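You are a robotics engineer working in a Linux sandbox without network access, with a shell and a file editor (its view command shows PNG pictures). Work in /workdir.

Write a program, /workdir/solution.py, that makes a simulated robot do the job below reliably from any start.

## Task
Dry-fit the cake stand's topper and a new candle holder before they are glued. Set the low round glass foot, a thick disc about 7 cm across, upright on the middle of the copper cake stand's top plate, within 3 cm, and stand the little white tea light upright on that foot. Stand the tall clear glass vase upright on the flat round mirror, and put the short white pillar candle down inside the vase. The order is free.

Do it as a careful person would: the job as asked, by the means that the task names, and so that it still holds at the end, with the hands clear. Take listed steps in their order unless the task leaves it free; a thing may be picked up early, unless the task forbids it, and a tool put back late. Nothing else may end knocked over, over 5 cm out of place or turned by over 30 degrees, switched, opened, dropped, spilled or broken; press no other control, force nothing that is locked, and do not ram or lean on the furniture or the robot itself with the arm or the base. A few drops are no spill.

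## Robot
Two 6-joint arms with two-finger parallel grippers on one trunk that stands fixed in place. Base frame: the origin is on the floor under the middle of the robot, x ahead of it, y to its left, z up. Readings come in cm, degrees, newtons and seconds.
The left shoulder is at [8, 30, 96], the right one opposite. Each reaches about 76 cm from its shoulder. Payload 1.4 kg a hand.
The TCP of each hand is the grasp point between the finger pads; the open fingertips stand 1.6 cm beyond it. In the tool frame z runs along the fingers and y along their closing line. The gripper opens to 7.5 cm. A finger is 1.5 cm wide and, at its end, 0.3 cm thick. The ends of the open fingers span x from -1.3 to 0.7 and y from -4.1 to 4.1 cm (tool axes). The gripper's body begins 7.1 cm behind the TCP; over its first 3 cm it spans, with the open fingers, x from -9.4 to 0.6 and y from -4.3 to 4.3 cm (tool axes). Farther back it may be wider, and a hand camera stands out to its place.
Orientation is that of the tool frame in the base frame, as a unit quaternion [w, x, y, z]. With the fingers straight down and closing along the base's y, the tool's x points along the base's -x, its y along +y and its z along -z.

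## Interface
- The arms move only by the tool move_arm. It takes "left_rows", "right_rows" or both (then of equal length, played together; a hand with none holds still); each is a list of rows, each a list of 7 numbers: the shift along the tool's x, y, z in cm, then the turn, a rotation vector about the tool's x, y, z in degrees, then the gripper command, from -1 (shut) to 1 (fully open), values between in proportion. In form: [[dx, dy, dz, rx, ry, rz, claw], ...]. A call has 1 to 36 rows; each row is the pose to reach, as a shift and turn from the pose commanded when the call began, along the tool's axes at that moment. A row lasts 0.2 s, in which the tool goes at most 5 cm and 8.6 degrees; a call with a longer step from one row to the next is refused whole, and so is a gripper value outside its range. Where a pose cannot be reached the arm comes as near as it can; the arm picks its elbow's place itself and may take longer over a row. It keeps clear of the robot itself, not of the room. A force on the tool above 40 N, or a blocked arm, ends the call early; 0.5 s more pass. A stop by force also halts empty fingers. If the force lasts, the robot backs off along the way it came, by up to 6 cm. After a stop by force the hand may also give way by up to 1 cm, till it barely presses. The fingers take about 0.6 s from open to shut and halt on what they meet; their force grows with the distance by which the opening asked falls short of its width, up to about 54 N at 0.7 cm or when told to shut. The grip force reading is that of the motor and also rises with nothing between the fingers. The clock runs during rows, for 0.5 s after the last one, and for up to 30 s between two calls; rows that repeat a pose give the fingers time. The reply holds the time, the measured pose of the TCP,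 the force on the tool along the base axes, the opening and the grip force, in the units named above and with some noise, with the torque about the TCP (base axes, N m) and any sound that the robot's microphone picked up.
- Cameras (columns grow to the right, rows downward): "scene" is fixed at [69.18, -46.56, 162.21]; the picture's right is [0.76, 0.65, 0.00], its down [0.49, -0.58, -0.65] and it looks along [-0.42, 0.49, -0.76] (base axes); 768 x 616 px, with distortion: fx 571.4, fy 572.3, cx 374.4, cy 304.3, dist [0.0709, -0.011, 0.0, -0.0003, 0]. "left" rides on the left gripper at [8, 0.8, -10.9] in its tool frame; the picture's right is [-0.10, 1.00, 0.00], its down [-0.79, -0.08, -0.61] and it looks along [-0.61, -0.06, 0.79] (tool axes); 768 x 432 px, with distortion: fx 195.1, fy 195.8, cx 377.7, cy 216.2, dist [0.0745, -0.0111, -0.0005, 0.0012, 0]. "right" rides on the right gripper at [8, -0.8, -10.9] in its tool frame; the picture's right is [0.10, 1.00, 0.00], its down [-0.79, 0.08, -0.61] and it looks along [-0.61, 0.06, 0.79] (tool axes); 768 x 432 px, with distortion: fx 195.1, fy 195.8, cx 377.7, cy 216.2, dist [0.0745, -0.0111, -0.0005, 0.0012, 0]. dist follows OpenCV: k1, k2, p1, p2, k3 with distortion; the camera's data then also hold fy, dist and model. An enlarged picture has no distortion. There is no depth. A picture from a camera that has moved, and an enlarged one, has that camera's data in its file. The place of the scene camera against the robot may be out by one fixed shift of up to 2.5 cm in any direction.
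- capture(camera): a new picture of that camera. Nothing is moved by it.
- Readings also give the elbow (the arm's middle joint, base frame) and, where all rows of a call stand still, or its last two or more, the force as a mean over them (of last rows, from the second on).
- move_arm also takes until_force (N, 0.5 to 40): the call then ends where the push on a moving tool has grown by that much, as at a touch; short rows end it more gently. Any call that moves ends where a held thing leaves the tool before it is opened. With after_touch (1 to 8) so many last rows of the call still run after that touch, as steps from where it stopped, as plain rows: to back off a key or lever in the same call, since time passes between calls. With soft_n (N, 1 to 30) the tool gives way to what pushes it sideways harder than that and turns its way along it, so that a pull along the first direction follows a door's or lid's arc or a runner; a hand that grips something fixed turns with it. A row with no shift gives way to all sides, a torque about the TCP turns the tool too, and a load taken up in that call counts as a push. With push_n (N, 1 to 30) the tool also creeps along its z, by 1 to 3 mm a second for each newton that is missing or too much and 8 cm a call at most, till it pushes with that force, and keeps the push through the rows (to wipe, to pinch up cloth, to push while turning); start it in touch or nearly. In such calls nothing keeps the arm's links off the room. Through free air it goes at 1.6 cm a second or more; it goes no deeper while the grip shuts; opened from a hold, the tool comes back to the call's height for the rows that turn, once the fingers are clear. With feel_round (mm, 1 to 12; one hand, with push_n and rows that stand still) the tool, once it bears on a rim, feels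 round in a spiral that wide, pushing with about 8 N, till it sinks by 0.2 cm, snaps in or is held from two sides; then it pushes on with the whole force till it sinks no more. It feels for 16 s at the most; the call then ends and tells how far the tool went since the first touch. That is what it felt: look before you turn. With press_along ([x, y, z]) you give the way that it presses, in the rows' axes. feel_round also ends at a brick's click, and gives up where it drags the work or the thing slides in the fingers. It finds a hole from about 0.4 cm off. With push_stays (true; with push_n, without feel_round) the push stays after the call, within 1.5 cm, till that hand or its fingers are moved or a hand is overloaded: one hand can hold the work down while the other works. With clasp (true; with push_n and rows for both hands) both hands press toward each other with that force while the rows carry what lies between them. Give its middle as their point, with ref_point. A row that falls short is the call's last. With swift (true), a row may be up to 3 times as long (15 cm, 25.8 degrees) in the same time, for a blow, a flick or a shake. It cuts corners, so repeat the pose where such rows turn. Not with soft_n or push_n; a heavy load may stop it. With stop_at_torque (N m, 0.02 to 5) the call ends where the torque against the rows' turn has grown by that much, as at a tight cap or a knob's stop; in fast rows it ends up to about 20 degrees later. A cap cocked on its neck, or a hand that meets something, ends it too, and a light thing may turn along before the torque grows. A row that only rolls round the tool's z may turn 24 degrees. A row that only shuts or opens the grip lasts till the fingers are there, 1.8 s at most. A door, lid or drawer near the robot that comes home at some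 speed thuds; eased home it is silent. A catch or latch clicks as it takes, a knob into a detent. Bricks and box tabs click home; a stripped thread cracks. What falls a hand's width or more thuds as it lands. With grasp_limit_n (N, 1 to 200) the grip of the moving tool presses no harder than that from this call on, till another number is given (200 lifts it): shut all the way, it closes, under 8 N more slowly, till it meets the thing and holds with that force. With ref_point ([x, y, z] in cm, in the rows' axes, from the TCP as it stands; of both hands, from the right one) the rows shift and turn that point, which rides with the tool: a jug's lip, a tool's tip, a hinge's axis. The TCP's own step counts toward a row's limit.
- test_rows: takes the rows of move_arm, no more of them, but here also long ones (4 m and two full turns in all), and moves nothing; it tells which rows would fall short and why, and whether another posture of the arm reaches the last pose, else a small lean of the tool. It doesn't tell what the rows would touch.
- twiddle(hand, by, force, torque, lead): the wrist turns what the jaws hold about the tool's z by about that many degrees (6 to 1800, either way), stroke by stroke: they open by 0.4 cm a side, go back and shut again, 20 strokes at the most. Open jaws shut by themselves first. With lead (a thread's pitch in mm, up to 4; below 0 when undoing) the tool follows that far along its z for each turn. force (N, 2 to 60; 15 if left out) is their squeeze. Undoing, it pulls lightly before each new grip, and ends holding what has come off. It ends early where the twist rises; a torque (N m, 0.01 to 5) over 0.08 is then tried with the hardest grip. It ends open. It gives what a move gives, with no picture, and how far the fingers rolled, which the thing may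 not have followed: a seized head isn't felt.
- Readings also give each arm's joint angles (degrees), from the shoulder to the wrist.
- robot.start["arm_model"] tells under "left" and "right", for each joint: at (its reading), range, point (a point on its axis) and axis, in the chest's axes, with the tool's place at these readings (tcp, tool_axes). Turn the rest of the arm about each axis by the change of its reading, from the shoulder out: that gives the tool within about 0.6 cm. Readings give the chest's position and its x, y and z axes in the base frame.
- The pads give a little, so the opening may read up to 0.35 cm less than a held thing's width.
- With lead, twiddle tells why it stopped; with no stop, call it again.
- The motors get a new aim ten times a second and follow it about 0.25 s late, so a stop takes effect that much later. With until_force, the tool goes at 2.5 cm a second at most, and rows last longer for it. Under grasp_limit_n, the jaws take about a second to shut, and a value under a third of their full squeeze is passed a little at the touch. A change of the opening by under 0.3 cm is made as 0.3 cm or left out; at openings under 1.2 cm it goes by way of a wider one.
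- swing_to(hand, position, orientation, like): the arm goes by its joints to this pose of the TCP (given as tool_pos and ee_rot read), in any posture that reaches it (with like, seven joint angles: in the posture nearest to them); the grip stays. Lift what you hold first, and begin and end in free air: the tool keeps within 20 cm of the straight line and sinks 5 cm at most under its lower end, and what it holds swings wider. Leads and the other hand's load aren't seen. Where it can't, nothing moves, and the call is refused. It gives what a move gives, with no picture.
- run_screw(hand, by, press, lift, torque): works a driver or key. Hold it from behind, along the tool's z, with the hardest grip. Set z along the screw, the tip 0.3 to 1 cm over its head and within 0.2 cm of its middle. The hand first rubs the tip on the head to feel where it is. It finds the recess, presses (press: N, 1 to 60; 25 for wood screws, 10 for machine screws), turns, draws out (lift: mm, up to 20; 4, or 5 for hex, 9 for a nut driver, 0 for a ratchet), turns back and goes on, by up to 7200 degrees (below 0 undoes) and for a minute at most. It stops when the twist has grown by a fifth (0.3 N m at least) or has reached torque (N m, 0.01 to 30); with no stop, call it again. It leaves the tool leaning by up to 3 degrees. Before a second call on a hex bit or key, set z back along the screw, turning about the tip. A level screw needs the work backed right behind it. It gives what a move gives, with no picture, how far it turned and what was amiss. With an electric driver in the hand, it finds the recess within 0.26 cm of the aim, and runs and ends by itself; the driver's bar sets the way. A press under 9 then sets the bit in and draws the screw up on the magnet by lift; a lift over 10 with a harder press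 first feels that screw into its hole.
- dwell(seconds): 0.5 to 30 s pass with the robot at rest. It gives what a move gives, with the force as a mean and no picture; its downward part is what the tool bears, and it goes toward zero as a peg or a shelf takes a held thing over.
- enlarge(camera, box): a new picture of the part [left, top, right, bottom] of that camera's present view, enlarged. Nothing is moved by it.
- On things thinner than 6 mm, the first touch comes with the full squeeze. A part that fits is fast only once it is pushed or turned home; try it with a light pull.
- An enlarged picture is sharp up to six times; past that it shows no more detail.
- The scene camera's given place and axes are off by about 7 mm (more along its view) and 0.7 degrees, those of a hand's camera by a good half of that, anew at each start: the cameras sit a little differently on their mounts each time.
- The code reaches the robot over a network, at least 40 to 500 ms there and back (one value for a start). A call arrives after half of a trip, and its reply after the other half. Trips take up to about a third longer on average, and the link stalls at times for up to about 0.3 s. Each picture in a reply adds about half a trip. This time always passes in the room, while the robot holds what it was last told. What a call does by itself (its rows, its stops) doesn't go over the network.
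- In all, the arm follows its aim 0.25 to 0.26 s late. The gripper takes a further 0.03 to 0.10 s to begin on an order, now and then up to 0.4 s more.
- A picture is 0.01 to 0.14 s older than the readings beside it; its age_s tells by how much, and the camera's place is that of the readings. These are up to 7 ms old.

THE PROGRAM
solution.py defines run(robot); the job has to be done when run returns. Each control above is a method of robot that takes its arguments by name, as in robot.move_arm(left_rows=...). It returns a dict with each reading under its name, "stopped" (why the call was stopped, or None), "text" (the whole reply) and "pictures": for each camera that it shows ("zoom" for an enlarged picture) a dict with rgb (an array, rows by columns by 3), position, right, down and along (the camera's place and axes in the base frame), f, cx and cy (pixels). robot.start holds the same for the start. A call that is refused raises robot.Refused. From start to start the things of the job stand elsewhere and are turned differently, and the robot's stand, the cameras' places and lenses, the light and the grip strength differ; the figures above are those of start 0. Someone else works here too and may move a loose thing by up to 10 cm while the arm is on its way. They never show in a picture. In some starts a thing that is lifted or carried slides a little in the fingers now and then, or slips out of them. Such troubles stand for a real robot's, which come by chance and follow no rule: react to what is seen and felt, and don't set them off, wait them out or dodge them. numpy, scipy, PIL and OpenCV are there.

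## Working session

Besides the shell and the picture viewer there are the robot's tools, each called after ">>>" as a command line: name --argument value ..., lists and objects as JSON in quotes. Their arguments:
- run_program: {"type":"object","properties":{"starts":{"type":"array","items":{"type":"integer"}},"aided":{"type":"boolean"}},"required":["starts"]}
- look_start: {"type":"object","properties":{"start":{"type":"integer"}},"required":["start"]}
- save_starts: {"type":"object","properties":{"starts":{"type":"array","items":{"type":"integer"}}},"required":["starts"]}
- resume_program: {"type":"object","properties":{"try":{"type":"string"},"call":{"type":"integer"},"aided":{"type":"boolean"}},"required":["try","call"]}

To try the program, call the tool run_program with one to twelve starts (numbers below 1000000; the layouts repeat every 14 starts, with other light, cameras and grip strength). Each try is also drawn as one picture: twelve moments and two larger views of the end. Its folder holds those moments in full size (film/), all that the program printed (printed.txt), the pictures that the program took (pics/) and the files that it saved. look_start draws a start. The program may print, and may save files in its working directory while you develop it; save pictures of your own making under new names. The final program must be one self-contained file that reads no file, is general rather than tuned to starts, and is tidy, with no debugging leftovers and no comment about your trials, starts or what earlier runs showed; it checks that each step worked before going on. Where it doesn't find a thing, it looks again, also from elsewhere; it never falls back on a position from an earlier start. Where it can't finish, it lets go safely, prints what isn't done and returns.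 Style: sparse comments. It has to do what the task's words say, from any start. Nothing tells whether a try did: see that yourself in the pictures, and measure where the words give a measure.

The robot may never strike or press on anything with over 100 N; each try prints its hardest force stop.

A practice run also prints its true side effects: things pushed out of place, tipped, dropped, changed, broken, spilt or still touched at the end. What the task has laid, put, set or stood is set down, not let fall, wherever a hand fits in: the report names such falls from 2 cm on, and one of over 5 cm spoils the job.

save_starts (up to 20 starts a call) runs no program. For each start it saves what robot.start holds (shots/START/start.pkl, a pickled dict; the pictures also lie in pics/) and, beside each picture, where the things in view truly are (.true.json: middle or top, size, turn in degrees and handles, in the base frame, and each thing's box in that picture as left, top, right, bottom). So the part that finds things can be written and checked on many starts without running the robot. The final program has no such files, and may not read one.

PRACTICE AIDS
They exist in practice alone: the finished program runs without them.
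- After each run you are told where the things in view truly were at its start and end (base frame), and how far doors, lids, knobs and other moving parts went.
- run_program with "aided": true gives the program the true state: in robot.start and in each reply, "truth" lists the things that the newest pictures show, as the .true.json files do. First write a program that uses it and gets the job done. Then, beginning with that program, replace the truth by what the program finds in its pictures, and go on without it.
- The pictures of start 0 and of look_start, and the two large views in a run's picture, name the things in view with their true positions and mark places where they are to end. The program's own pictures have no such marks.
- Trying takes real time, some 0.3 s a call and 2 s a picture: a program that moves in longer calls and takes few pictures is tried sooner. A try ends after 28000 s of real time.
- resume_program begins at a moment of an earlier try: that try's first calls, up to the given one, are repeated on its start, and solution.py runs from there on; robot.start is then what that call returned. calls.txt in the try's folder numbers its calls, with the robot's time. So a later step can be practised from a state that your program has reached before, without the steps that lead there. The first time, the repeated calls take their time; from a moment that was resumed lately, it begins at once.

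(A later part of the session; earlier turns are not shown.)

View /workdir/v/m0.png

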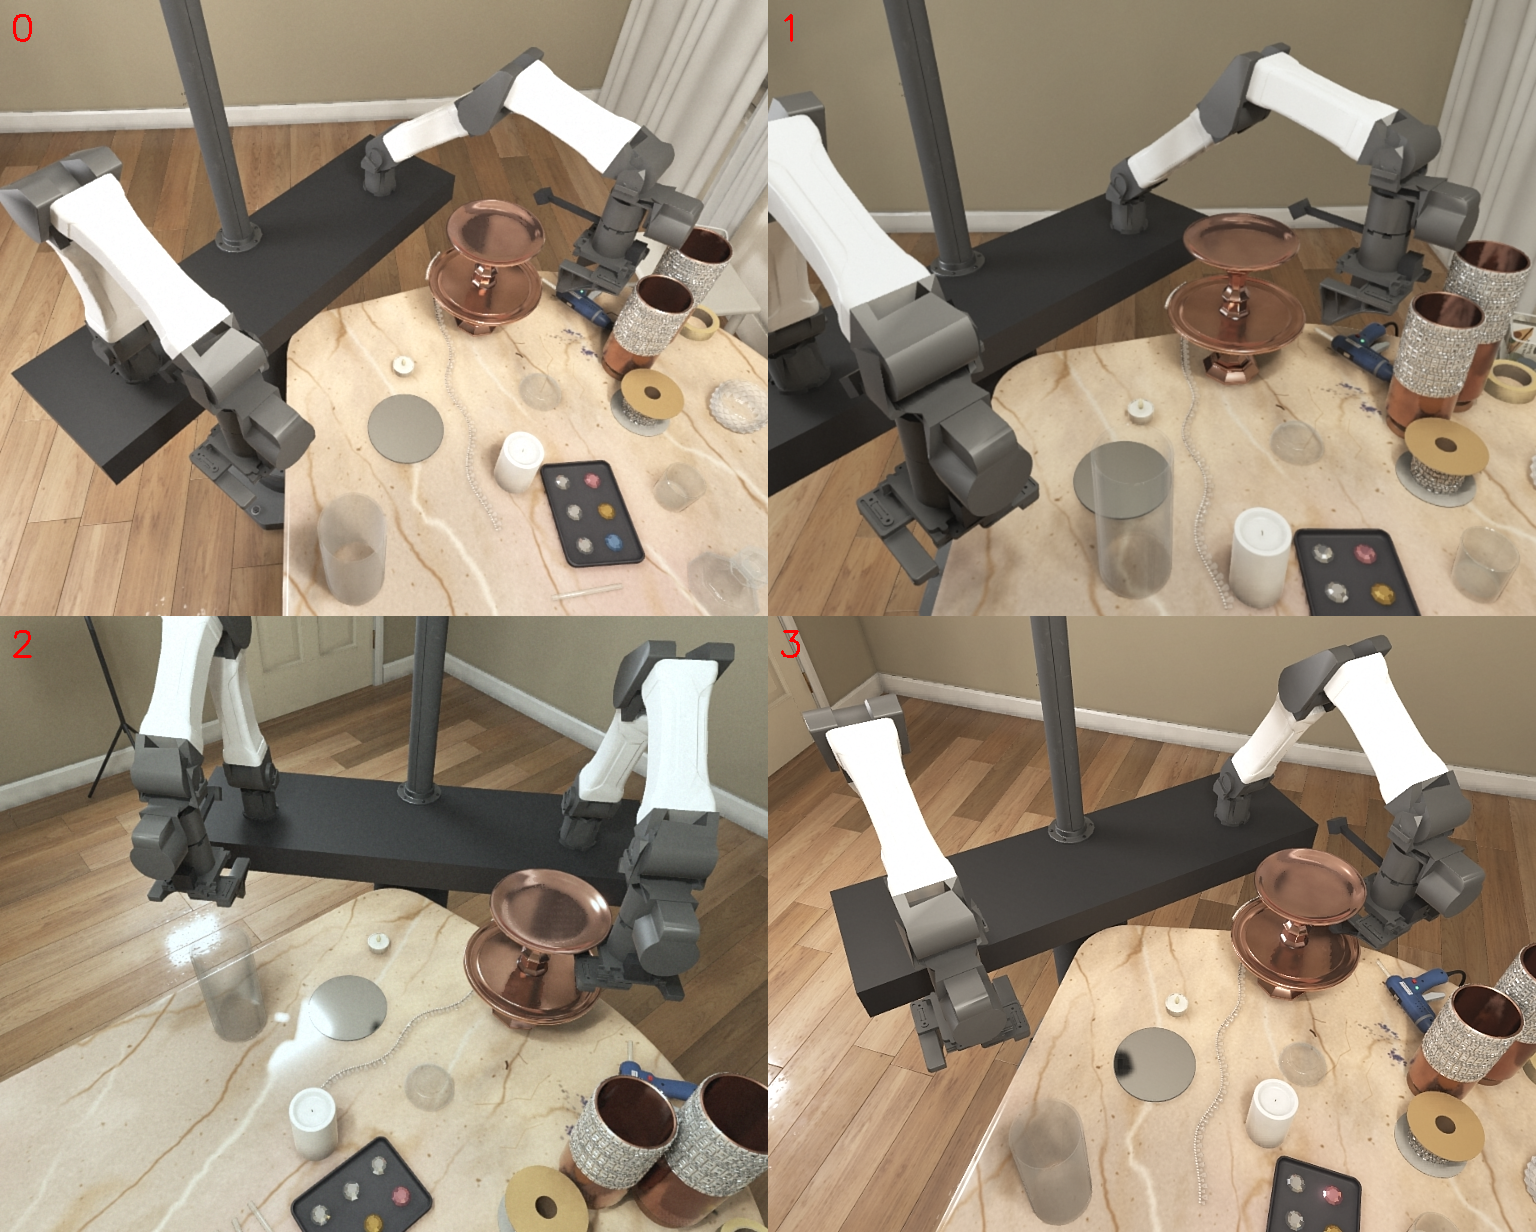

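View /workdir/v/m1.png

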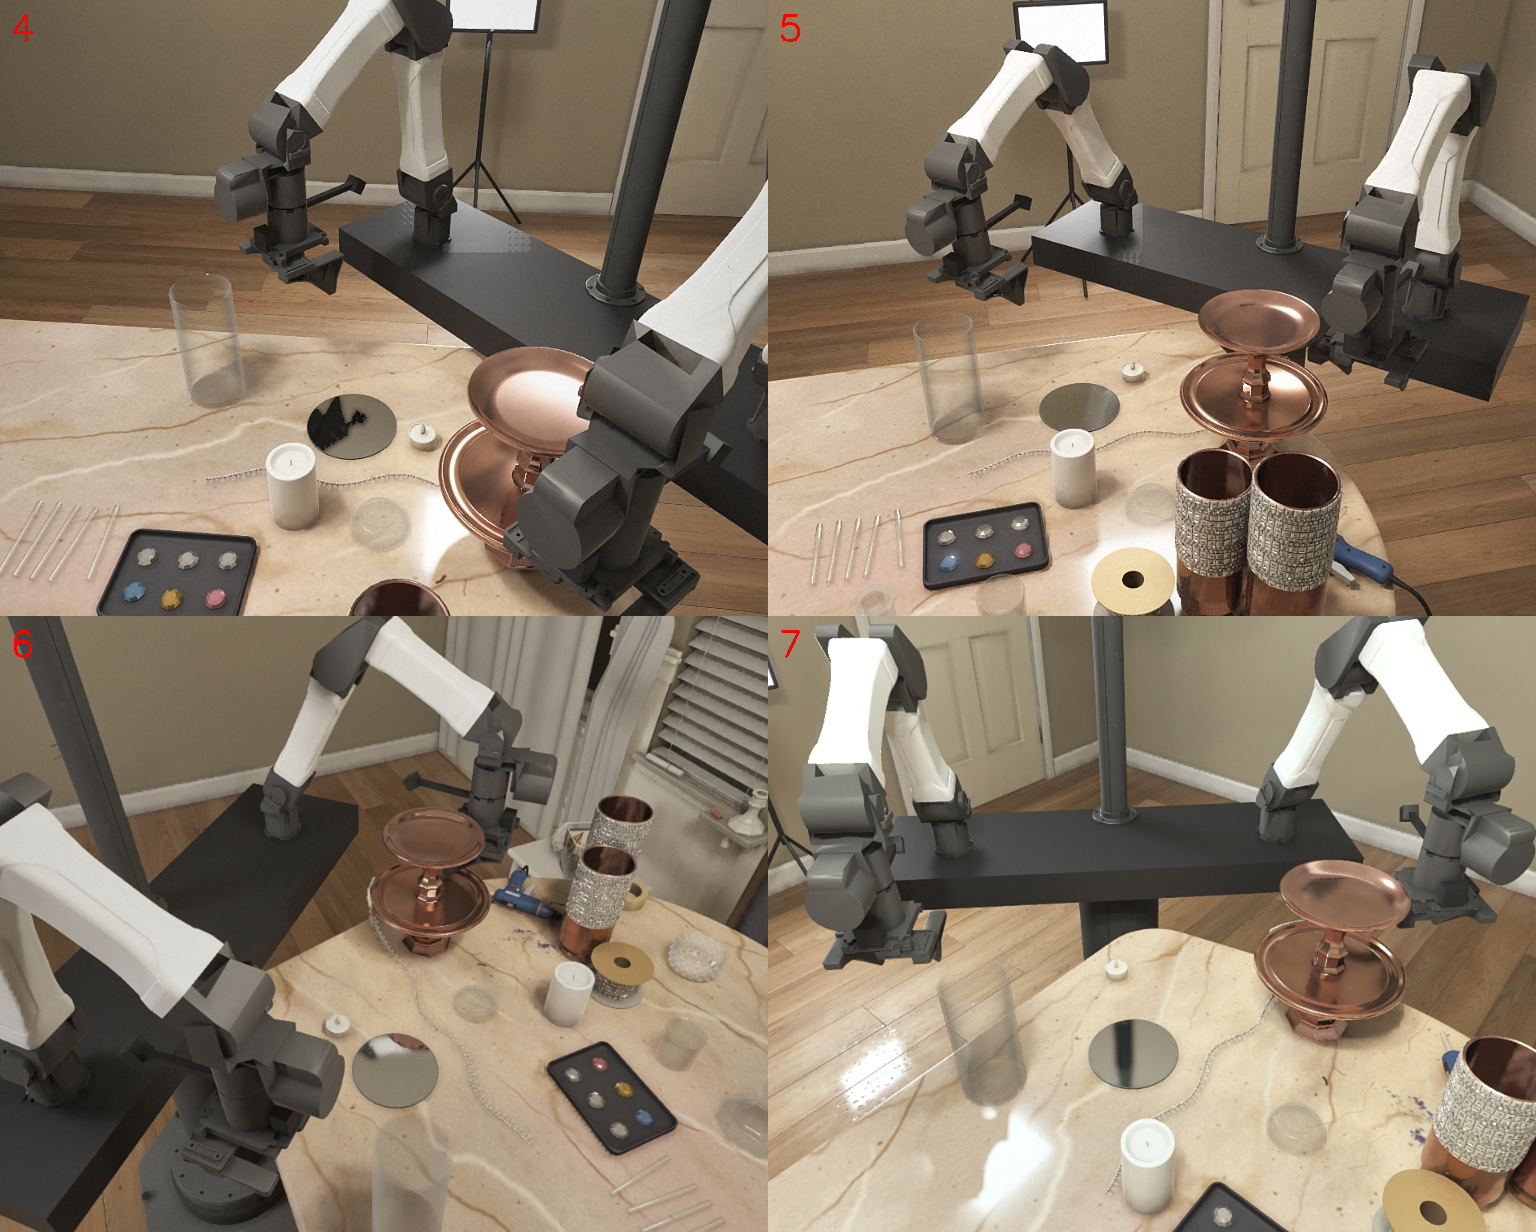

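View /workdir/v/m2.png

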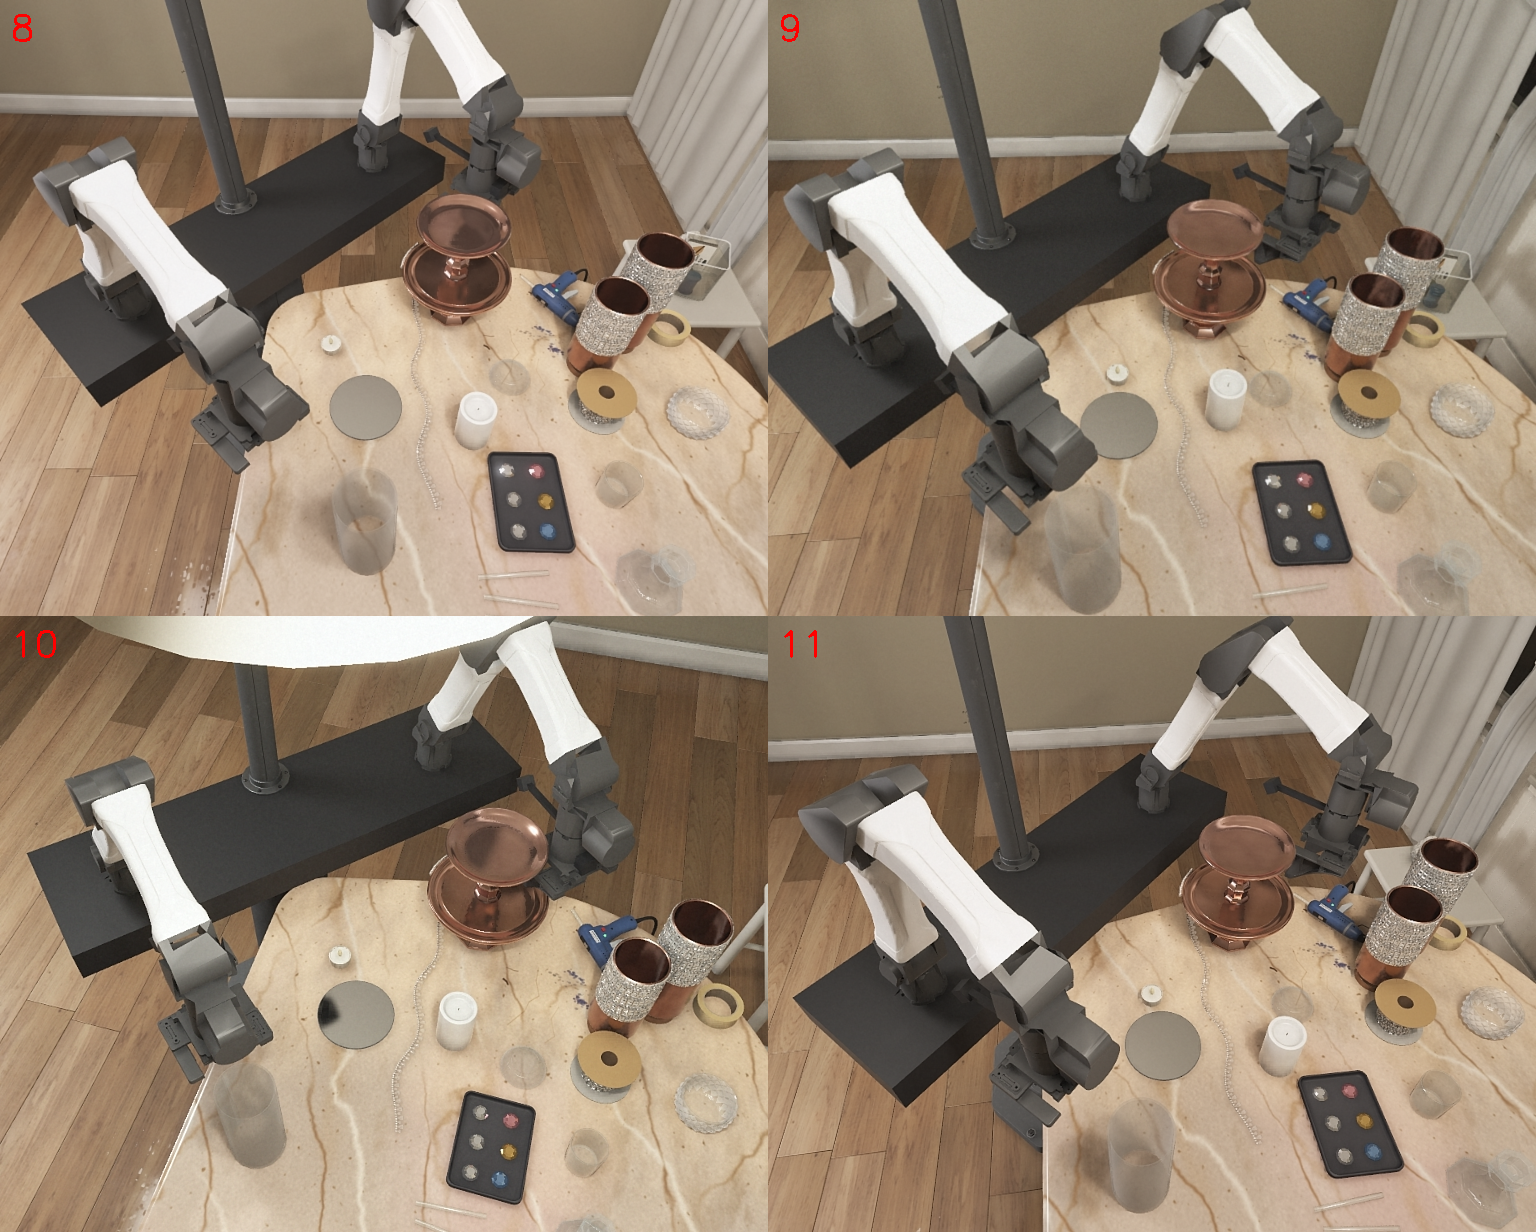

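```bash
cd /workdir; mkdir -p src; cat > solution.py <<'E'
import numpy as np, pickle, os, sys
from scipy.spatial.transform import Rotation as Rot
def q2R(q): return Rot.from_quat([q[1],q[2],q[3],q[0]]).as_matrix()
def run(robot):
    print(os.getcwd(), os.listdir('.'), [a for a in dir(robot) if not a.startswith('_')])
    s=robot.start
    print(s.keys())
    print(s['truth'])
    for t in s['truth'] if isinstance(s['truth'],list) else s['truth']['things']:
        if t['name'] in('glass foot','tea light','glass vase','short pillar candle','cake stand'):
            b=t['box']
            if isinstance(b,dict): b=b['scene']
            cx,cy=(b[0]+b[2])/2,(b[1]+b[3])/2
            h=max(b[2]-b[0],b[3]-b[1])*0.7
            r=robot.enlarge(camera='scene',box=[max(0,int(cx-h)),max(0,int(cy-h)),min(768,int(cx+h)),min(616,int(cy+h))])
            print(r['text'], r.keys(), {k:{a:(b.shape if a=='rgb' else b) for a,b in p.items()} for k,p in r['pictures'].items()})
    r=robot.move_arm(right_rows=[[0,0,-4*i,0,0,0,1] for i in range(1,5)])
    print(r['text'],r['pictures'].keys(), r['truth'])
    r=robot.capture(camera='right')
    print(r['text'],r['pictures'].keys())
    r=robot.test_rows(right_rows=[[0,0,-40,0,0,0,1]])
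    print(r)
E
```

```text
(no output)
```

>>> run_program --starts '[0]' --aided true

```text
start 0: the program crashed; ended at 0 s after 0 calls; force stops 0; side effects: none; picture: runs/002_start0/film.png
truly, at the start (base frame, cm): glass foot middle [56.1, 13.5, 77.2], turned -151.0 degrees; cake stand's top plate top [38.3, 20.3, 97.6], turned -45.0 degrees; tea light middle [35.0, 1.8, 77.8], turned -157.0 degrees; glass foot's top top [56.1, 13.5, 78.5], turned -151.0 degrees; glass vase middle [50.8, -29.3, 85.0], turned 124.0 degrees; round mirror top [42.4, -7.1, 76.3], turned -45.0 degrees; short pillar candle middle [60.3, -2.8, 80.7], turned 132.0 degrees; glue gun switch middle [50.2, 37.4, 79.0], slid to 0.6 (shut 0.0, open 0.6); loaded glue stick middle [46.7, 35.7, 77.6], slid to 0.0 (shut 0.0, open 9.6); glue gun middle [55.2, 39.2, 77.3], turned -9.0 degrees; glue gun trigger middle [53.2, 38.8, 77.3], turned to -0.0 degrees (shut 0.0, open 17.0); cake stand middle [38.4, 20.1, 87.5], turned -45.0 degrees; short candle holder middle [64.5, 27.9, 85.8], turned -25.0 degrees; wire stand middle [59.3, 35.8, 77.4], turned to -0.0 degrees (shut 0.0, open 75.0); tall candle holder middle [65.1, 36.9, 87.8], turned -5.0 degrees; ribbon spool middle [70.6, 21.2, 78.9], turned -45.0 degrees
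truly, at the end (base frame, cm): glass foot middle [56.1, 13.5, 77.2], turned -151.0 degrees; cake stand's top plate top [38.3, 20.3, 97.6], turned -45.0 degrees; tea light middle [35.0, 1.8, 77.8], turned -157.0 degrees; glass foot's top top [56.1, 13.5, 78.5], turned -151.0 degrees; glass vase middle [50.8, -29.3, 85.0], turned 124.0 degrees; round mirror top [42.4, -7.1, 76.3], turned -45.0 degrees; short pillar candle middle [60.3, -2.8, 80.7], turned 132.0 degrees; glue gun switch middle [50.2, 37.4, 79.0], slid to 0.6 (shut 0.0, open 0.6); loaded glue stick middle [46.7, 35.7, 77.6], slid to 0.0 (shut 0.0, open 9.6); glue gun middle [55.2, 39.2, 77.3], turned -9.0 degrees; glue gun trigger middle [53.2, 38.8, 77.3], turned to -0.0 degrees (shut 0.0, open 17.0); cake stand middle [38.4, 20.1, 87.5], turned -45.0 degrees; short candle holder middle [64.5, 27.9, 85.8], turned -25.0 degrees; wire stand middle [59.3, 35.8, 77.4], turned to -0.0 degrees (shut 0.0, open 75.0); tall candle holder middle [65.1, 36.9, 87.8], turned -5.0 degrees; ribbon spool middle [70.6, 21.2, 78.9], turned -45.0 degrees
truly, parts that move: glue gun switch slides from 0 (shut) to 6 (open) mm: 6 at the start, 6 to 6 on the way, 6 at the end; loaded glue stick slides from 0 (shut) to 96 (open) mm: 0 at the start, 0 to 0 on the way, 0 at the end; glue gun trigger turns from 0 (shut) to 17 (open) degrees: -0 at the start, -0 to -0 on the way, -0 at the end; wire stand turns from 0 (shut) to 75 (open) degrees: -0 at the start, -0 to -0 on the way, -0 at the end
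2, 7.2, 2.4], 'yaw': -151.0, 'tilt': 0, 'foot_top_z': [76.0, 78.5]}, {'name': "cake stand's top plate", 'top': [38.3, 20.3, 97.6], 'size': [8.0, 8.0], 'yaw': -45.0}, {'name': 'tea light', 'centre': [35.0, 1.8, 77.8], 'size': [3.8, 3.8, 3.6], 'yaw': -157.0, 'tilt': 0, 'foot_top_z': [76.0, 79.6]}, {'name': "glass foot's top", 'top': [56.1, 13.5, 78.5], 'size': [4.0, 4.0], 'yaw': -151.0}, {'name': 'glass vase', 'centre': [50.8, -29.3, 85.0], 'size': [8.2, 8.2, 18.0], 'yaw': 124.0, 'tilt': 0, 'foot_top_z': [76.0, 94.0]}, {'name': 'round mirror', 'top': [42.4, -7.1, 76.3], 'size': [8.4, 8.4], 'yaw': -45.0}, {'name': 'short pillar candle', 'centre': [60.3, -2.8, 80.7], 'size': [5.8, 5.8, 9.4], 'yaw': 132.0, 'tilt': 0, 'foot_top_z': [76.0, 85.4]}, {'name': 'glue gun switch', 'centre': [50.2, 37.4, 79.0], 'handles': [[50.2, 37.4, 79.2]], 'moves': 'slides', 'axis': [0.99, -0.16, -0.01], 'now': 0.6, 'shut_open': [0.0, 0.6]}, {'name': 'loaded glue stick', 'centre': [46.7, 35.7, 77.6], 'moves': 'slides', 'axis': [0.99, -0.16, -0.01], 'now': 0.0, 'shut_open': [0.0, 9.6]}, {'name': 'glue gun', 'centre': [55.2, 39.2, 77.3], 'size': [13.8, 12.5, 3.0], 'yaw': -9.0, 'tilt': 4, 'foot_top_z': [75.4, 79.2]}, {'name': 'glue gun trigger', 'centre': [53.2, 38.8, 77.3], 'handles': [[54.0, 39.8, 77.2]], 'moves': 'turns', 'axis': [0.02, 0.06, 1.0], 'pivot': [52.8, 36.3, 77.5], 'now': -0.0, 'shut_open': [0.0, 17.0]}, {'name': 'cake stand', 'centre': [38.4, 20.1, 87.5], 'size': [20.2, 20.6, 22.9], 'yaw': -45.0, 'tilt': 0, 'foot_top_z': [76.0, 98.9]}, {'name': 'short candle holder', 'centre': [64.5, 27.9, 85.8], 'size': [8.6, 8.6, 19.6], 'yaw': -25.0, 'tilt': 0, 'foot_top_z': [76.0, 95.6]}, {'name': 'wire stand', 'centre': [59.3, 35.8, 77.4], 'handles': [[60.9, 35.8, 77.4]], 'moves': 'turns', 'axis':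 [0.02, 0.06, 1.0], 'pivot': [57.3, 35.4, 77.4], 'now': -0.0, 'shut_open': [0.0, 75.0]}, {'name': 'tall candle holder', 'centre': [65.1, 36.9, 87.8], 'size': [8.7, 8.7, 23.6], 'yaw': -5.0, 'tilt': 0, 'foot_top_z': [76.0, 99.6]}, {'name': 'ribbon spool', 'centre': [70.6, 21.2, 78.9], 'size': [9.4, 9.4, 5.8], 'yaw': -45.0, 'tilt': 0, 'foot_top_z': [76.0, 81.8]}]
Traceback (most recent call last):
  File "solution.py", line 11, in run
    b=t['box']
      ~^^^^^^^
KeyError: 'box'
```

```bash
cd /workdir; mkdir -p src; cat > src/dev.py <<'E'
import numpy as np, pickle, os, sys, cv2
from scipy.spatial.transform import Rotation as Rot
def q2R(q): return Rot.from_quat([q[1],q[2],q[3],q[0]]).as_matrix()
def R2q(R):
    q=Rot.from_matrix(R).as_quat(); return [q[3],q[0],q[1],q[2]]
def rv(v): return Rot.from_rotvec(np.radians(v)).as_matrix()
DOWN=np.diag([-1.,1,-1])
def ori(yaw,pitch=0,roll=0):
    """yaw about z; pitch>0 leans the fingers outward (away from the robot)"""
    return rv([0,0,yaw])@rv([0,-pitch,0])@rv([roll,0,0])@DOWN
def project(p,P):
    P=np.asarray(P,float)-p['position']
    z=P@p['along']; x=P@p['right']/z; y=P@p['down']/z
    if 'dist' in p:
        k1,k2,p1,p2,k3=p['dist']; r2=x*x+y*y; g=1+k1*r2+k2*r2*r2+k3*r2**3
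        x,y=x*g+2*p1*x*y+p2*(r2+2*x*x),y*g+p1*(r2+2*y*y)+2*p2*x*y
    return np.stack([p['f']*x+p['cx'],p.get('fy',p['f'])*y+p['cy']],-1)
def fk(m,q,chest=np.array([0,0,96.])):
    R=np.eye(3); t=np.zeros(3); pts=[];axs=[]
    for i in range(7):
        a=np.array(m['axis'][i]); p=np.array(m['point'][i])
        pts.append(R@p+t+chest); axs.append(R@a)
        if not a.any(): continue
        r=rv(a/np.linalg.norm(a)*(q[i]-m['at'][i]))
        t=R@(p-r@p)+t; R=R@r
    return R@np.array(m['tcp'])+t+chest, R@np.array(m['tool_axes']).T, np.array(pts), np.array(axs)
def ik(m,P,R,q0=None,margin=0):
    q=np.array(m['at'] if q0 is None else q0,float)
    lo=np.array(m['range'])[:,0]+margin; hi=np.array(m['range'])[:,1]-margin; lo[2]=hi[2]=0
    for it in range(100):
        p,r,pts,axs=fk(m,q)
        e=np.r_[P-p,20*Rot.from_matrix(R@r.T).as_rotvec()]
        if np.linalg.norm(e)<0.01: break
        J=np.vstack([np.cross(axs,p-pts).T,20*axs.T])
        d=np.degrees(np.linalg.solve(J.T@J+1.0*np.eye(7),J.T@e))
        d*=min(1,20/np.abs(d).max())
        q=np.clip(q+d,lo,hi)
    return q,np.linalg.norm(e)
class Dev:
    def __init__(s,robot):
        s.r=robot; s.last=robot.start; s.log=[]; s.grip={'left':1,'right':1}
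        s.keep('start',robot.start)
    def keep(s,tag,r):
        s.log.append((tag,r)); 
        if 'right_tool_pos' in r: s.last=r
        return r
    def pose(s,h): return np.array(s.last[h+'_tool_pos']),q2R(s.last[h+'_ee_rot'])
    def go(s,h,P=None,R=None,g=None,step=4.,ang=7.,hold=0,tag='',**kw):
        p,r=s.pose(h)
        P=p if P is None else np.array(P,float); R=r if R is None else R
        if g is not None: s.grip[h]=g
        d=r.T@(P-p); w=np.degrees(Rot.from_matrix(r.T@R).as_rotvec())
        n=int(max(1,np.ceil(np.linalg.norm(d)/step),np.ceil(np.linalg.norm(w)/ang)))
        rows=[[*(d*k/n),*(w*k/n),s.grip[h]] for k in range(1,n+1)]
        rows+= [rows[-1]]*hold
        res=s.keep(tag or 'go',s.r.move_arm(**{h+'_rows':[[float(x) for x in a] for a in rows]},**kw))
        p2,r2=s.pose(h)
        print(len(s.log)-1,tag,h,'t',res['time'],'aim',np.round(P,2),'at',p2,'rot err',np.round(np.degrees(Rot.from_matrix(r2@R.T).as_rotvec()),1),'F',res[h+'_wrist_force'],'w',res[h+'_grip_width'],res[h+'_grip_force'],'q',res[h+'_joint angles'],res['stopped'],list(res['pictures']))
        return res
    def cap(s,c,tag='cap'): return s.keep(tag,s.r.capture(camera=c))
    def zoom(s,c,P,rad,tag='zoom'):
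        pic=[r['pictures'][c] for t,r in s.log if c in r.get('pictures',{})][-1]
        u=project(pic,P); h=rad*pic['f']/((np.array(P)-pic['position'])@pic['along'])
        H,W=pic['rgb'].shape[:2]
        box=[int(max(0,u[0]-h)),int(max(0,u[1]-h)),int(min(W,u[0]+h)),int(min(H,u[1]+h))]
        r=s.keep(tag,s.r.enlarge(camera=c,box=box)); print(len(s.log)-1,tag,box,r['pictures']['zoom']['rgb'].shape); return r
    def truth(s,n):
        for t,r in s.log[::-1]:
            for x in r.get('truth',[]):
                if x['name']==n: return np.array(x.get('centre',x.get('top')))
    def save(s): pickle.dump(s.log,open('log.pkl','wb'))
E
cat > src/e1.py <<'E'
def run(robot):
    d=Dev(robot)
    try:
        for n,r in (('glass foot',5),('tea light',4),('glass vase',12),('short pillar candle',7),('cake stand',15)):
            z=d.zoom('scene',d.truth(n),r,n)
        print(z['text'],{a:(b.shape if a=='rgb' else b) for a,b in z['pictures']['zoom'].items()})
        p,r=d.pose('right')
        x=d.go('right',[30,-30,102],ori(0,10))
        print(x['text'])
        print(robot.test_rows(right_rows=[[0,0,-40,0,0,0,1]]))
        d.go('right',[36,-10,102],ori(30,10))
        for n,dz,rad in (('tea light',8,4),('glass foot',8,5),('short pillar candle',12,7)):
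            T=d.truth(n)
            yaw=np.degrees(np.arctan2(T[1]+30,T[0]-6))
            u=np.array([np.cos(np.radians(yaw)),np.sin(np.radians(yaw)),0])
            d.go('right',[*(T-2*u)[:2],98],ori(yaw,15))
            d.go('right',T-3*u+[0,0,dz],ori(yaw,15),tag=n)
            d.cap('right'); d.zoom('right',T,rad*1.5)
            d.cap('scene'); d.zoom('scene',d.pose('right')[0]+[0,0,4],12)
            d.go('right',[*(T-2*u)[:2],98],ori(yaw,15))
    finally: d.save()
E
cat src/dev.py src/e1.py > solution.py
```

```text
(no output)
```

>>> run_program --starts '[0]' --aided true

```text
start 0: the program ran to its end; ended at 21 s after 29 calls; force stops 0; side effects: none; picture: runs/003_start0/film.png
truly, at the start (base frame, cm): glass foot middle [56.1, 13.5, 77.2], turned -151.0 degrees; cake stand's top plate top [38.3, 20.3, 97.6], turned -45.0 degrees; tea light middle [35.0, 1.8, 77.8], turned -157.0 degrees; glass foot's top top [56.1, 13.5, 78.5], turned -151.0 degrees; glass vase middle [50.8, -29.3, 85.0], turned 124.0 degrees; round mirror top [42.4, -7.1, 76.3], turned -45.0 degrees; short pillar candle middle [60.3, -2.8, 80.7], turned 132.0 degrees; glue gun switch middle [50.2, 37.4, 79.0], slid to 0.6 (shut 0.0, open 0.6); loaded glue stick middle [46.7, 35.7, 77.6], slid to 0.0 (shut 0.0, open 9.6); glue gun middle [55.2, 39.2, 77.3], turned -9.0 degrees; glue gun trigger middle [53.2, 38.8, 77.3], turned to -0.0 degrees (shut 0.0, open 17.0); cake stand middle [38.4, 20.1, 87.5], turned -45.0 degrees; short candle holder middle [64.5, 27.9, 85.8], turned -25.0 degrees; wire stand middle [59.3, 35.8, 77.4], turned to -0.0 degrees (shut 0.0, open 75.0); tall candle holder middle [65.1, 36.9, 87.8], turned -5.0 degrees; ribbon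 spool middle [70.6, 21.2, 78.9], turned -45.0 degrees
truly, at the end (base frame, cm): glass foot middle [56.1, 13.5, 77.2], turned -151.0 degrees; cake stand's top plate top [38.3, 20.3, 97.6], turned -45.0 degrees; tea light middle [35.0, 1.8, 77.8], turned -157.0 degrees; glass foot's top top [56.1, 13.5, 78.5], turned -151.0 degrees; glass vase middle [50.8, -29.3, 85.0], turned 124.0 degrees; round mirror top [42.4, -7.1, 76.3], turned -45.0 degrees; short pillar candle middle [60.3, -2.8, 80.7], turned 132.0 degrees; glue gun switch middle [50.2, 37.4, 79.0], slid to 0.6 (shut 0.0, open 0.6); loaded glue stick middle [46.7, 35.7, 77.6], slid to 0.0 (shut 0.0, open 9.6); glue gun middle [55.2, 39.2, 77.3], turned -9.0 degrees; glue gun trigger middle [53.2, 38.8, 77.3], turned to -0.0 degrees (shut 0.0, open 17.0); cake stand middle [38.4, 20.1, 87.5], turned -45.0 degrees; short candle holder middle [64.5, 27.9, 85.8], turned -25.0 degrees; wire stand middle [59.3, 35.8, 77.4], turned to -0.0 degrees (shut 0.0, open 75.0); tall candle holder middle [65.1, 36.9, 87.8], turned -5.0 degrees; bead trim middle [41.9, 7.0, 77.2]
truly, parts that move: glue gun switch slides from 0 (shut) to 6 (open) mm: 6 at the start, 6 to 6 on the way, 6 at the end; loaded glue stick slides from 0 (shut) to 96 (open) mm: 0 at the start, 0 to 0 on the way, 0 at the end; glue gun trigger turns from 0 (shut) to 17 (open) degrees: -0 at the start, -0 to -0 on the way, -0 at the end; wire stand turns from 0 (shut) to 75 (open) degrees: -0 at the start, -0 to -0 on the way, -0 at the end
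{'name': 'wire stand', 'centre': [59.3, 35.8, 77.4], 'handles': [[60.9, 35.8, 77.4]], 'moves': 'turns', 'axis': [0.02, 0.06, 1.0], 'pivot': [57.3, 35.4, 77.4], 'now': -0.0, 'shut_open': [0.0, 75.0]}, {'name': 'tall candle holder', 'centre': [65.1, 36.9, 87.8], 'size': [8.7, 8.7, 23.6], 'yaw': -5.0, 'tilt': 0, 'foot_top_z': [76.0, 99.6]}, {'name': 'ribbon spool', 'centre': [70.6, 21.2, 78.9], 'size': [9.4, 9.4, 5.8], 'yaw': -45.0, 'tilt': 0, 'foot_top_z': [76.0, 81.8]}], 'pictures': {}}
7  right t 5.5 aim [ 36. -10. 102.] at [ 36.26 -10.56 102.28] rot err [-0.1 -0.5 -0.6] F [-7.3, -4.4, -5.3] w 7.49 0.0 q [32.8, 21.0, 0.0, 68.9, 79.8, 90.9, 3.2] None []
8  right t 6.8 aim [33.65  0.32 98.  ] at [3.346e+01 9.000e-02 9.816e+01] rot err [-0.5  0.1 -0.1] F [0.5, 0.8, 1.5] w 7.49 0.1 q [47.8, 26.8, 0.0, 70.3, 68.4, 90.3, 0.1] None []
9 tea light right t 8.4 aim [32.98 -0.42 85.8 ] at [33.21  0.26 85.85] rot err [ 0.4 -0.4  0.2] F [3.2, 3.6, 1.0] w 7.49 0.0 q [48.0, 29.1, 0.0, 95.3, 40.0, 90.1, 0.2] None []
11 zoom [315, 105, 432, 222] (435, 768, 3)
13 zoom [317, 242, 464, 389] (614, 768, 3)
14  right t 11.4 aim [33.65  0.32 98.  ] at [33.57  0.28 97.27] rot err [-0.6  0.5  0.4] F [-1.4, 0.1, -3.1] w 7.49 0.1 q [47.7, 27.5, 0.0, 71.1, 67.2, 90.0, -0.3] None []
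15  right t 12.8 aim [54.59 12.19 98.  ] at [40.28  4.04 98.1 ] rot err [ 0.2 -0.   4.8] F [1.2, 3.0, 1.6] w 7.49 0.1 q [44.8, 56.4, 0.0, 19.4, 89.1, 89.7, -0.9] None []
16 glass foot right t 13.7 aim [53.83 11.53 85.2 ] at [40.74  4.34 97.61] rot err [ 0.5 -0.6  4.7] F [-4.1, -2.4, 0.4] w 7.49 0.0 q [44.7, 57.0, 0.0, 19.4, 87.8, 89.8, -0.9] None []
18 zoom [312, 144, 386, 218] (435, 768, 3)
20 zoom [368, 192, 533, 356] (614, 768, 3)
21  right t 16.1 aim [54.59 12.19 98.  ] at [40.96  4.44 97.41] rot err [ 0.7 -0.7  4.7] F [-0.4, 0.5, 0.2] w 7.49 0.0 q [44.6, 58.2, 0.0, 17.7, 88.3, 89.8, -1.0] None []
22  right t 17.0 aim [58.51 -3.7  98.  ] at [41.56  3.91 96.22] rot err [-0.1  0.2 17.9] F [3.2, 3.2, 0.1] w 7.49 0.0 q [43.6, 57.4, 0.0, 22.2, 85.6, 89.8, -1.0] None []
23 short pillar candle right t 18.4 aim [57.62 -4.14 92.7 ] at [42.65  3.24 96.72] rot err [ 0.5 -0.8 16.7] F [-4.0, -3.9, -0.1] w 7.49 0.1 q [42.2, 58.1, 0.0, 19.6, 86.3, 89.7, -1.0] None []
25 zoom [191, 79, 332, 221] (435, 768, 3)
27 zoom [373, 206, 539, 372] (614, 768, 3)
28  right t 20.8 aim [58.51 -3.7  98.  ] at [43.03  3.15 97.04] rot err [ 1.1 -1.5 16.5] F [1.6, 2.6, 0.2] w 7.49 0.1 q [41.9, 58.5, 0.0, 18.0, 86.6, 89.7, -1.1] None []
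```

```bash
cd /workdir; ls runs/003_start0 runs/003_start0/pics; cat runs/003_start0/calls.txt | head -40; cut -c1-700 runs/003_start0/printed.txt | head -60; cat > mont.py <<'E'
import sys,cv2,numpy as np
def mont(ims,out,cols=2,w=768):
    ims=[cv2.imread(i) if isinstance(i,str) else i for i in ims]
    ims=[cv2.resize(i,(w,int(i.shape[0]*w/i.shape[1])),interpolation=cv2.INTER_AREA if w<i.shape[1] else cv2.INTER_LINEAR) for i in ims]
    rows=[]
    for k in range(0,len(ims),cols):
        a=ims[k:k+cols]; h=max(i.shape[0] for i in a)
        a=[np.pad(i,((0,h-i.shape[0]),(0,0),(0,0))) for i in a]+[np.zeros((h,w,3),np.uint8)]*(cols-len(a))
        rows.append(np.hstack(a))
    cv2.imwrite(out,np.vstack(rows))
if __name__=='__main__':
    mont(sys.argv[4:],sys.argv[1],int(sys.argv[2]),int(sys.argv[3]))
E
python3 mont.py v/a.png 3 520 $(ls runs/003_start0/pics/*zoom*.png | head -6)
```

```text
runs/003_start0:
calls.txt
film
film.png
log.pkl
pics
printed.txt
solution.py

runs/003_start0/pics:
000_left.json
000_left.png
000_right.json
000_right.png
000_scene.json
000_scene.png
001_zoom.json
001_zoom.png
002_zoom.json
002_zoom.png
003_zoom.json
003_zoom.png
004_zoom.json
004_zoom.png
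005_zoom.json
005_zoom.png
012_right.json
012_right.png
013_zoom.json
013_zoom.png
014_scene.json
014_scene.png
015_zoom.json
015_zoom.png
019_right.json
019_right.png
020_zoom.json
020_zoom.png
021_scene.json
021_scene.png
022_zoom.json
022_zoom.png
026_right.json
026_right.png
027_zoom.json
027_zoom.png
028_scene.json
028_scene.png
029_zoom.json
029_zoom.png
1 0.1 s enlarge
2 0.5 s enlarge
3 0.9 s enlarge
4 1.2 s enlarge
5 1.6 s enlarge
6 3.3 s move_arm
7 3.5 s test_rows
8 5.5 s move_arm
9 6.8 s move_arm
10 8.4 s move_arm
11 8.7 s capture
12 9.0 s enlarge
13 9.4 s capture
14 9.8 s enlarge
15 11.4 s move_arm
16 12.8 s move_arm
17 13.7 s move_arm
18 13.9 s capture
19 14.3 s enlarge
20 14.7 s capture
21 15.0 s enlarge
22 16.1 s move_arm
23 17.0 s move_arm
24 18.4 s move_arm
25 18.6 s capture
26 18.9 s enlarge
27 19.3 s capture
28 19.7 s enlarge
29 20.8 s move_arm
1 glass foot [511, 354, 568, 411] (614, 768, 3)
2 tea light [380, 336, 425, 381] (614, 768, 3)
3 glass vase [260, 451, 443, 616] (614, 768, 3)
4 short pillar candle [470, 410, 561, 501] (614, 768, 3)
5 cake stand [399, 190, 566, 356] (614, 768, 3)
3.71 times; it has an f, cx and cy of its own {'position': array([ 69.18, -46.56, 162.21]), 'right': array([0.7636, 0.6457, 0.    ]), 'down': array([ 0.4919, -0.5816, -0.6479]), 'along': array([-0.4184,  0.4947, -0.7617]), 'f': 2122.7, 'cx': -14.8, 'cy': 422.6, 'age_s': 0.074, 'rgb': (614, 768, 3)}
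6  right t 3.3 aim [ 30. -30. 102.] at [ 29.74 -29.76 101.72] rot err [0.3 0.4 0.1] F [3.1, -0.2, 0.9] w 7.49 0.1 q [0.4, -6.2, 0.0, 101.0, 75.6, 89.7, 0.2] None []
time: 3.3
left_tool_pos: [49.78, 30.06, 88.75]
left_ee_rot: [0.004, 0.003, 1.0, 0.003]
left_wrist_force: [-0.1, -0.3, -0.3]
left_ft_torque: [0.02, -0.01, -0.02]
left_grip_width: 7.49
left_grip_force: 0.0
left_joint angles: [0.0, 51.8, 0.0, 50.8, 76.8, 90.3, -0.3]
left_elbow: [28.81, 30.01, 112.3]
right_tool_pos: [29.74, -29.76, 101.72]
right_ee_rot: [0.084, -0.001, 0.996, 0.003]
right_wrist_force: [3.1, -0.2, 0.9]
right_ft_torque: [0.01, 0.0, 0.03]
right_grip_width: 7.49
right_grip_force: 0.1
right_joint angles: [0.4, -6.2, 0.0, 101.0, 75.6, 89.7, 0.2]
right_elbow: [5.19, -30.0, 122.19]
right joints allow a turn about the tool's z of: [120.0, -120.0]
chest position: [0.0, -0.01, 96.01]
chest axes: [[1.0, 0.0, 0.0], [0.0, 1.0, 0.0], [0.0, 0.0, 1.0]]
{'stopped': None, 'text': 'right hand would fall short: row 1 (row 1: joint 4 at its end (1 is at the shoulder); short by 34.9 cm and 0.0 degrees; no clear posture reaches the last pose from here)', 'right hand would fall short': 'row 1 (row 1: joint 4 at its end (1 is at the shoulder); short by 34.9 cm and 0.0 degrees; no clear posture reaches the last pose from here)', 'truth': [{'name': 'glass foot', 'centre': [56.1, 13.5, 77.2], 'size': [7.2, 7.2, 2.4], 'yaw': -151.0, 'tilt': 0, 'foot_top_z': [76.0, 78.5]}, {'name': "cake stand's top plate", 'top': [38.3, 20.3, 97.6], 'size': [8.0, 8.0], 'yaw': -45.0}, {'name': 'tea light', 'centre': [35.0, 1.8, 77.8], 'size': [3.8, 3.8, 3.6], 'yaw': -15
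7  right t 5.5 aim [ 36. -10. 102.] at [ 36.26 -10.56 102.28] rot err [-0.1 -0.5 -0.6] F [-7.3, -4.4, -5.3] w 7.49 0.0 q [32.8, 21.0, 0.0, 68.9, 79.8, 90.9, 3.2] None []
8  right t 6.8 aim [33.65  0.32 98.  ] at [3.346e+01 9.000e-02 9.816e+01] rot err [-0.5  0.1 -0.1] F [0.5, 0.8, 1.5] w 7.49 0.1 q [47.8, 26.8, 0.0, 70.3, 68.4, 90.3, 0.1] None []
9 tea light right t 8.4 aim [32.98 -0.42 85.8 ] at [33.21  0.26 85.85] rot err [ 0.4 -0.4  0.2] F [3.2, 3.6, 1.0] w 7.49 0.0 q [48.0, 29.1, 0.0, 95.3, 40.0, 90.1, 0.2] None []
11 zoom [315, 105, 432, 222] (435, 768, 3)
13 zoom [317, 242, 464, 389] (614, 768, 3)
14  right t 11.4 aim [33.65  0.32 98.  ] at [33.57  0.28 97.27] rot err [-0.6  0.5  0.4] F [-1.4, 0.1, -3.1] w 7.49 0.1 q [47.7, 27.5, 0.0, 71.1, 67.2, 90.0, -0.3] None []
15  right t 12.8 aim [54.59 12.19 98.  ] at [40.28  4.04 98.1 ] rot err [ 0.2 -0.   4.8] F [1.2, 3.0, 1.6] w 7.49 0.1 q [44.8, 56.4, 0.0, 19.4, 89.1, 89.7, -0.9] None []
16 glass foot right t 13.7 aim [53.83 11.53 85.2 ] at [40.74  4.34 97.61] rot err [ 0.5 -0.6  4.7] F [-4.1, -2.4, 0.4] w 7.49 0.0 q [44.7, 57.0, 0.0, 19.4, 87.8, 89.8, -0.9] None []
18 zoom [312, 144, 386, 218] (435, 768, 3)
20 zoom [368, 192, 533, 356] (614, 768, 3)
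21  right t 16.1 aim [54.59 12.19 98.  ] at [40.96  4.44 97.41] rot err [ 0.7 -0.7  4.7] F [-0.4, 0.5, 0.2] w 7.49 0.0 q [44.6, 58.2, 0.0, 17.7, 88.3, 89.8, -1.0] None []
22  right t 17.0 aim [58.51 -3.7  98.  ] at [41.56  3.91 96.22] rot err [-0.1  0.2 17.9] F [3.2, 3.2, 0.1] w 7.49 0.0 q [43.6, 57.4, 0.0, 22.2, 85.6, 89.8, -1.0] None []
23 short pillar candle right t 18.4 aim [57.62 -4.14 92.7 ] at [42.65  3.24 96.72] rot err [ 0.5 -0.8 16.7] F [-4.0, -3.9, -0.1] w 7.49 0.1 q [42.2, 58.1, 0.0, 19.6, 86.3, 89.7, -1.0] None []
25 zoom [191, 79, 332, 221] (435, 768, 3)
27 zoom [373, 206, 539, 372] (614, 768, 3)
28  right t 20.8 aim [58.51 -3.7  98.  ] at [43.03  3.15 97.04] rot err [ 1.1 -1.5 16.5] F [1.6, 2.6, 0.2] w 7.49 0.1 q [41.9, 58.5, 0.0, 18.0, 86.6, 89.7, -1.1] None []
```

View /workdir/v/a.png

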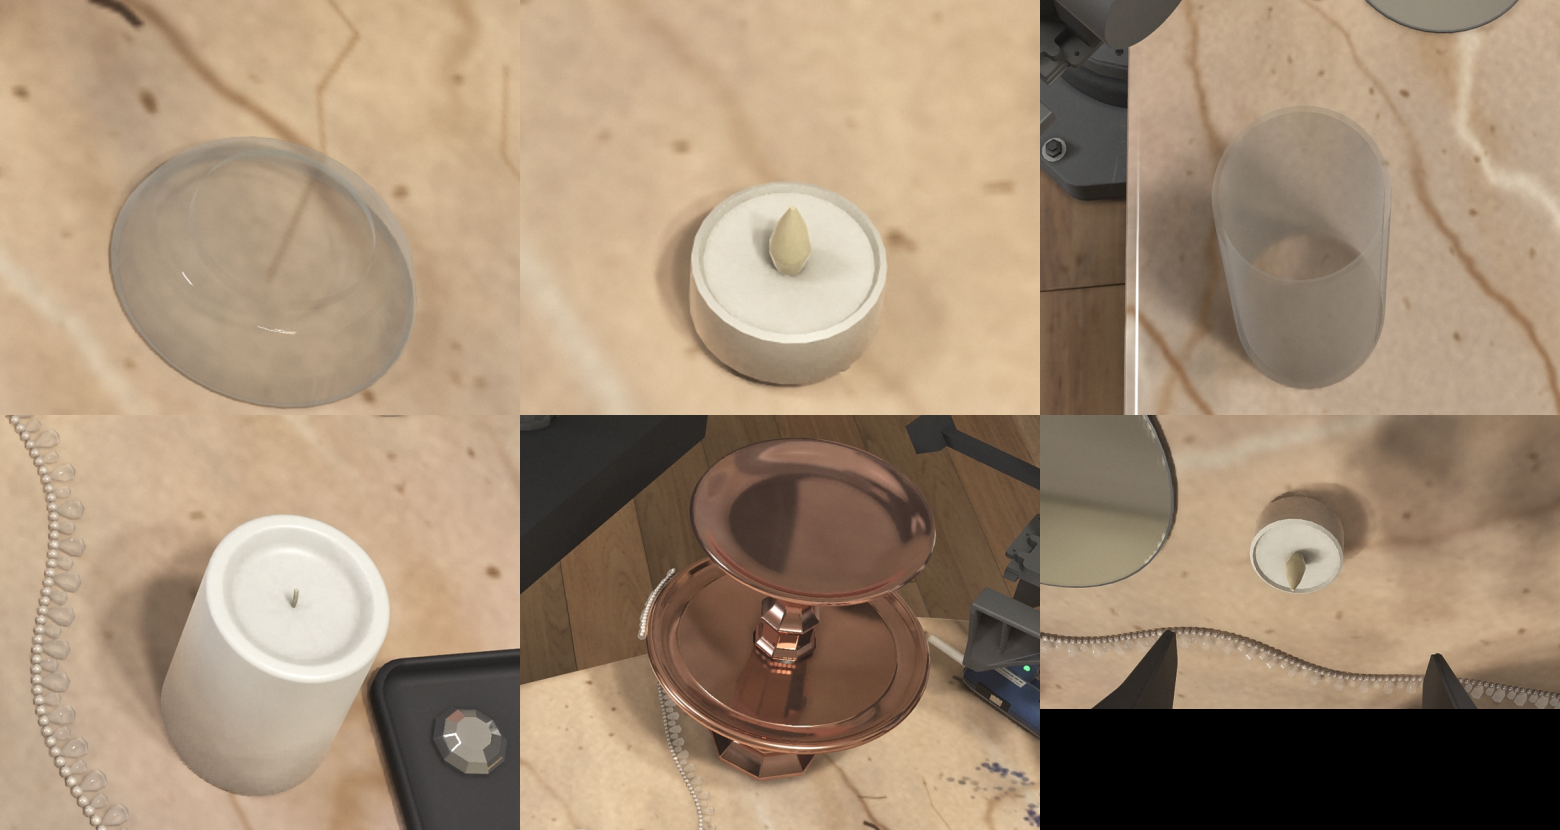

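```bash
cd /workdir; P=runs/003_start0/pics; python3 mont.py v/a.png 2 768 $P/012_right.png $P/019_right.png $P/020_zoom.png $P/027_zoom.png $P/015_zoom.png $P/022_zoom.png
```

```text
(no output)
```

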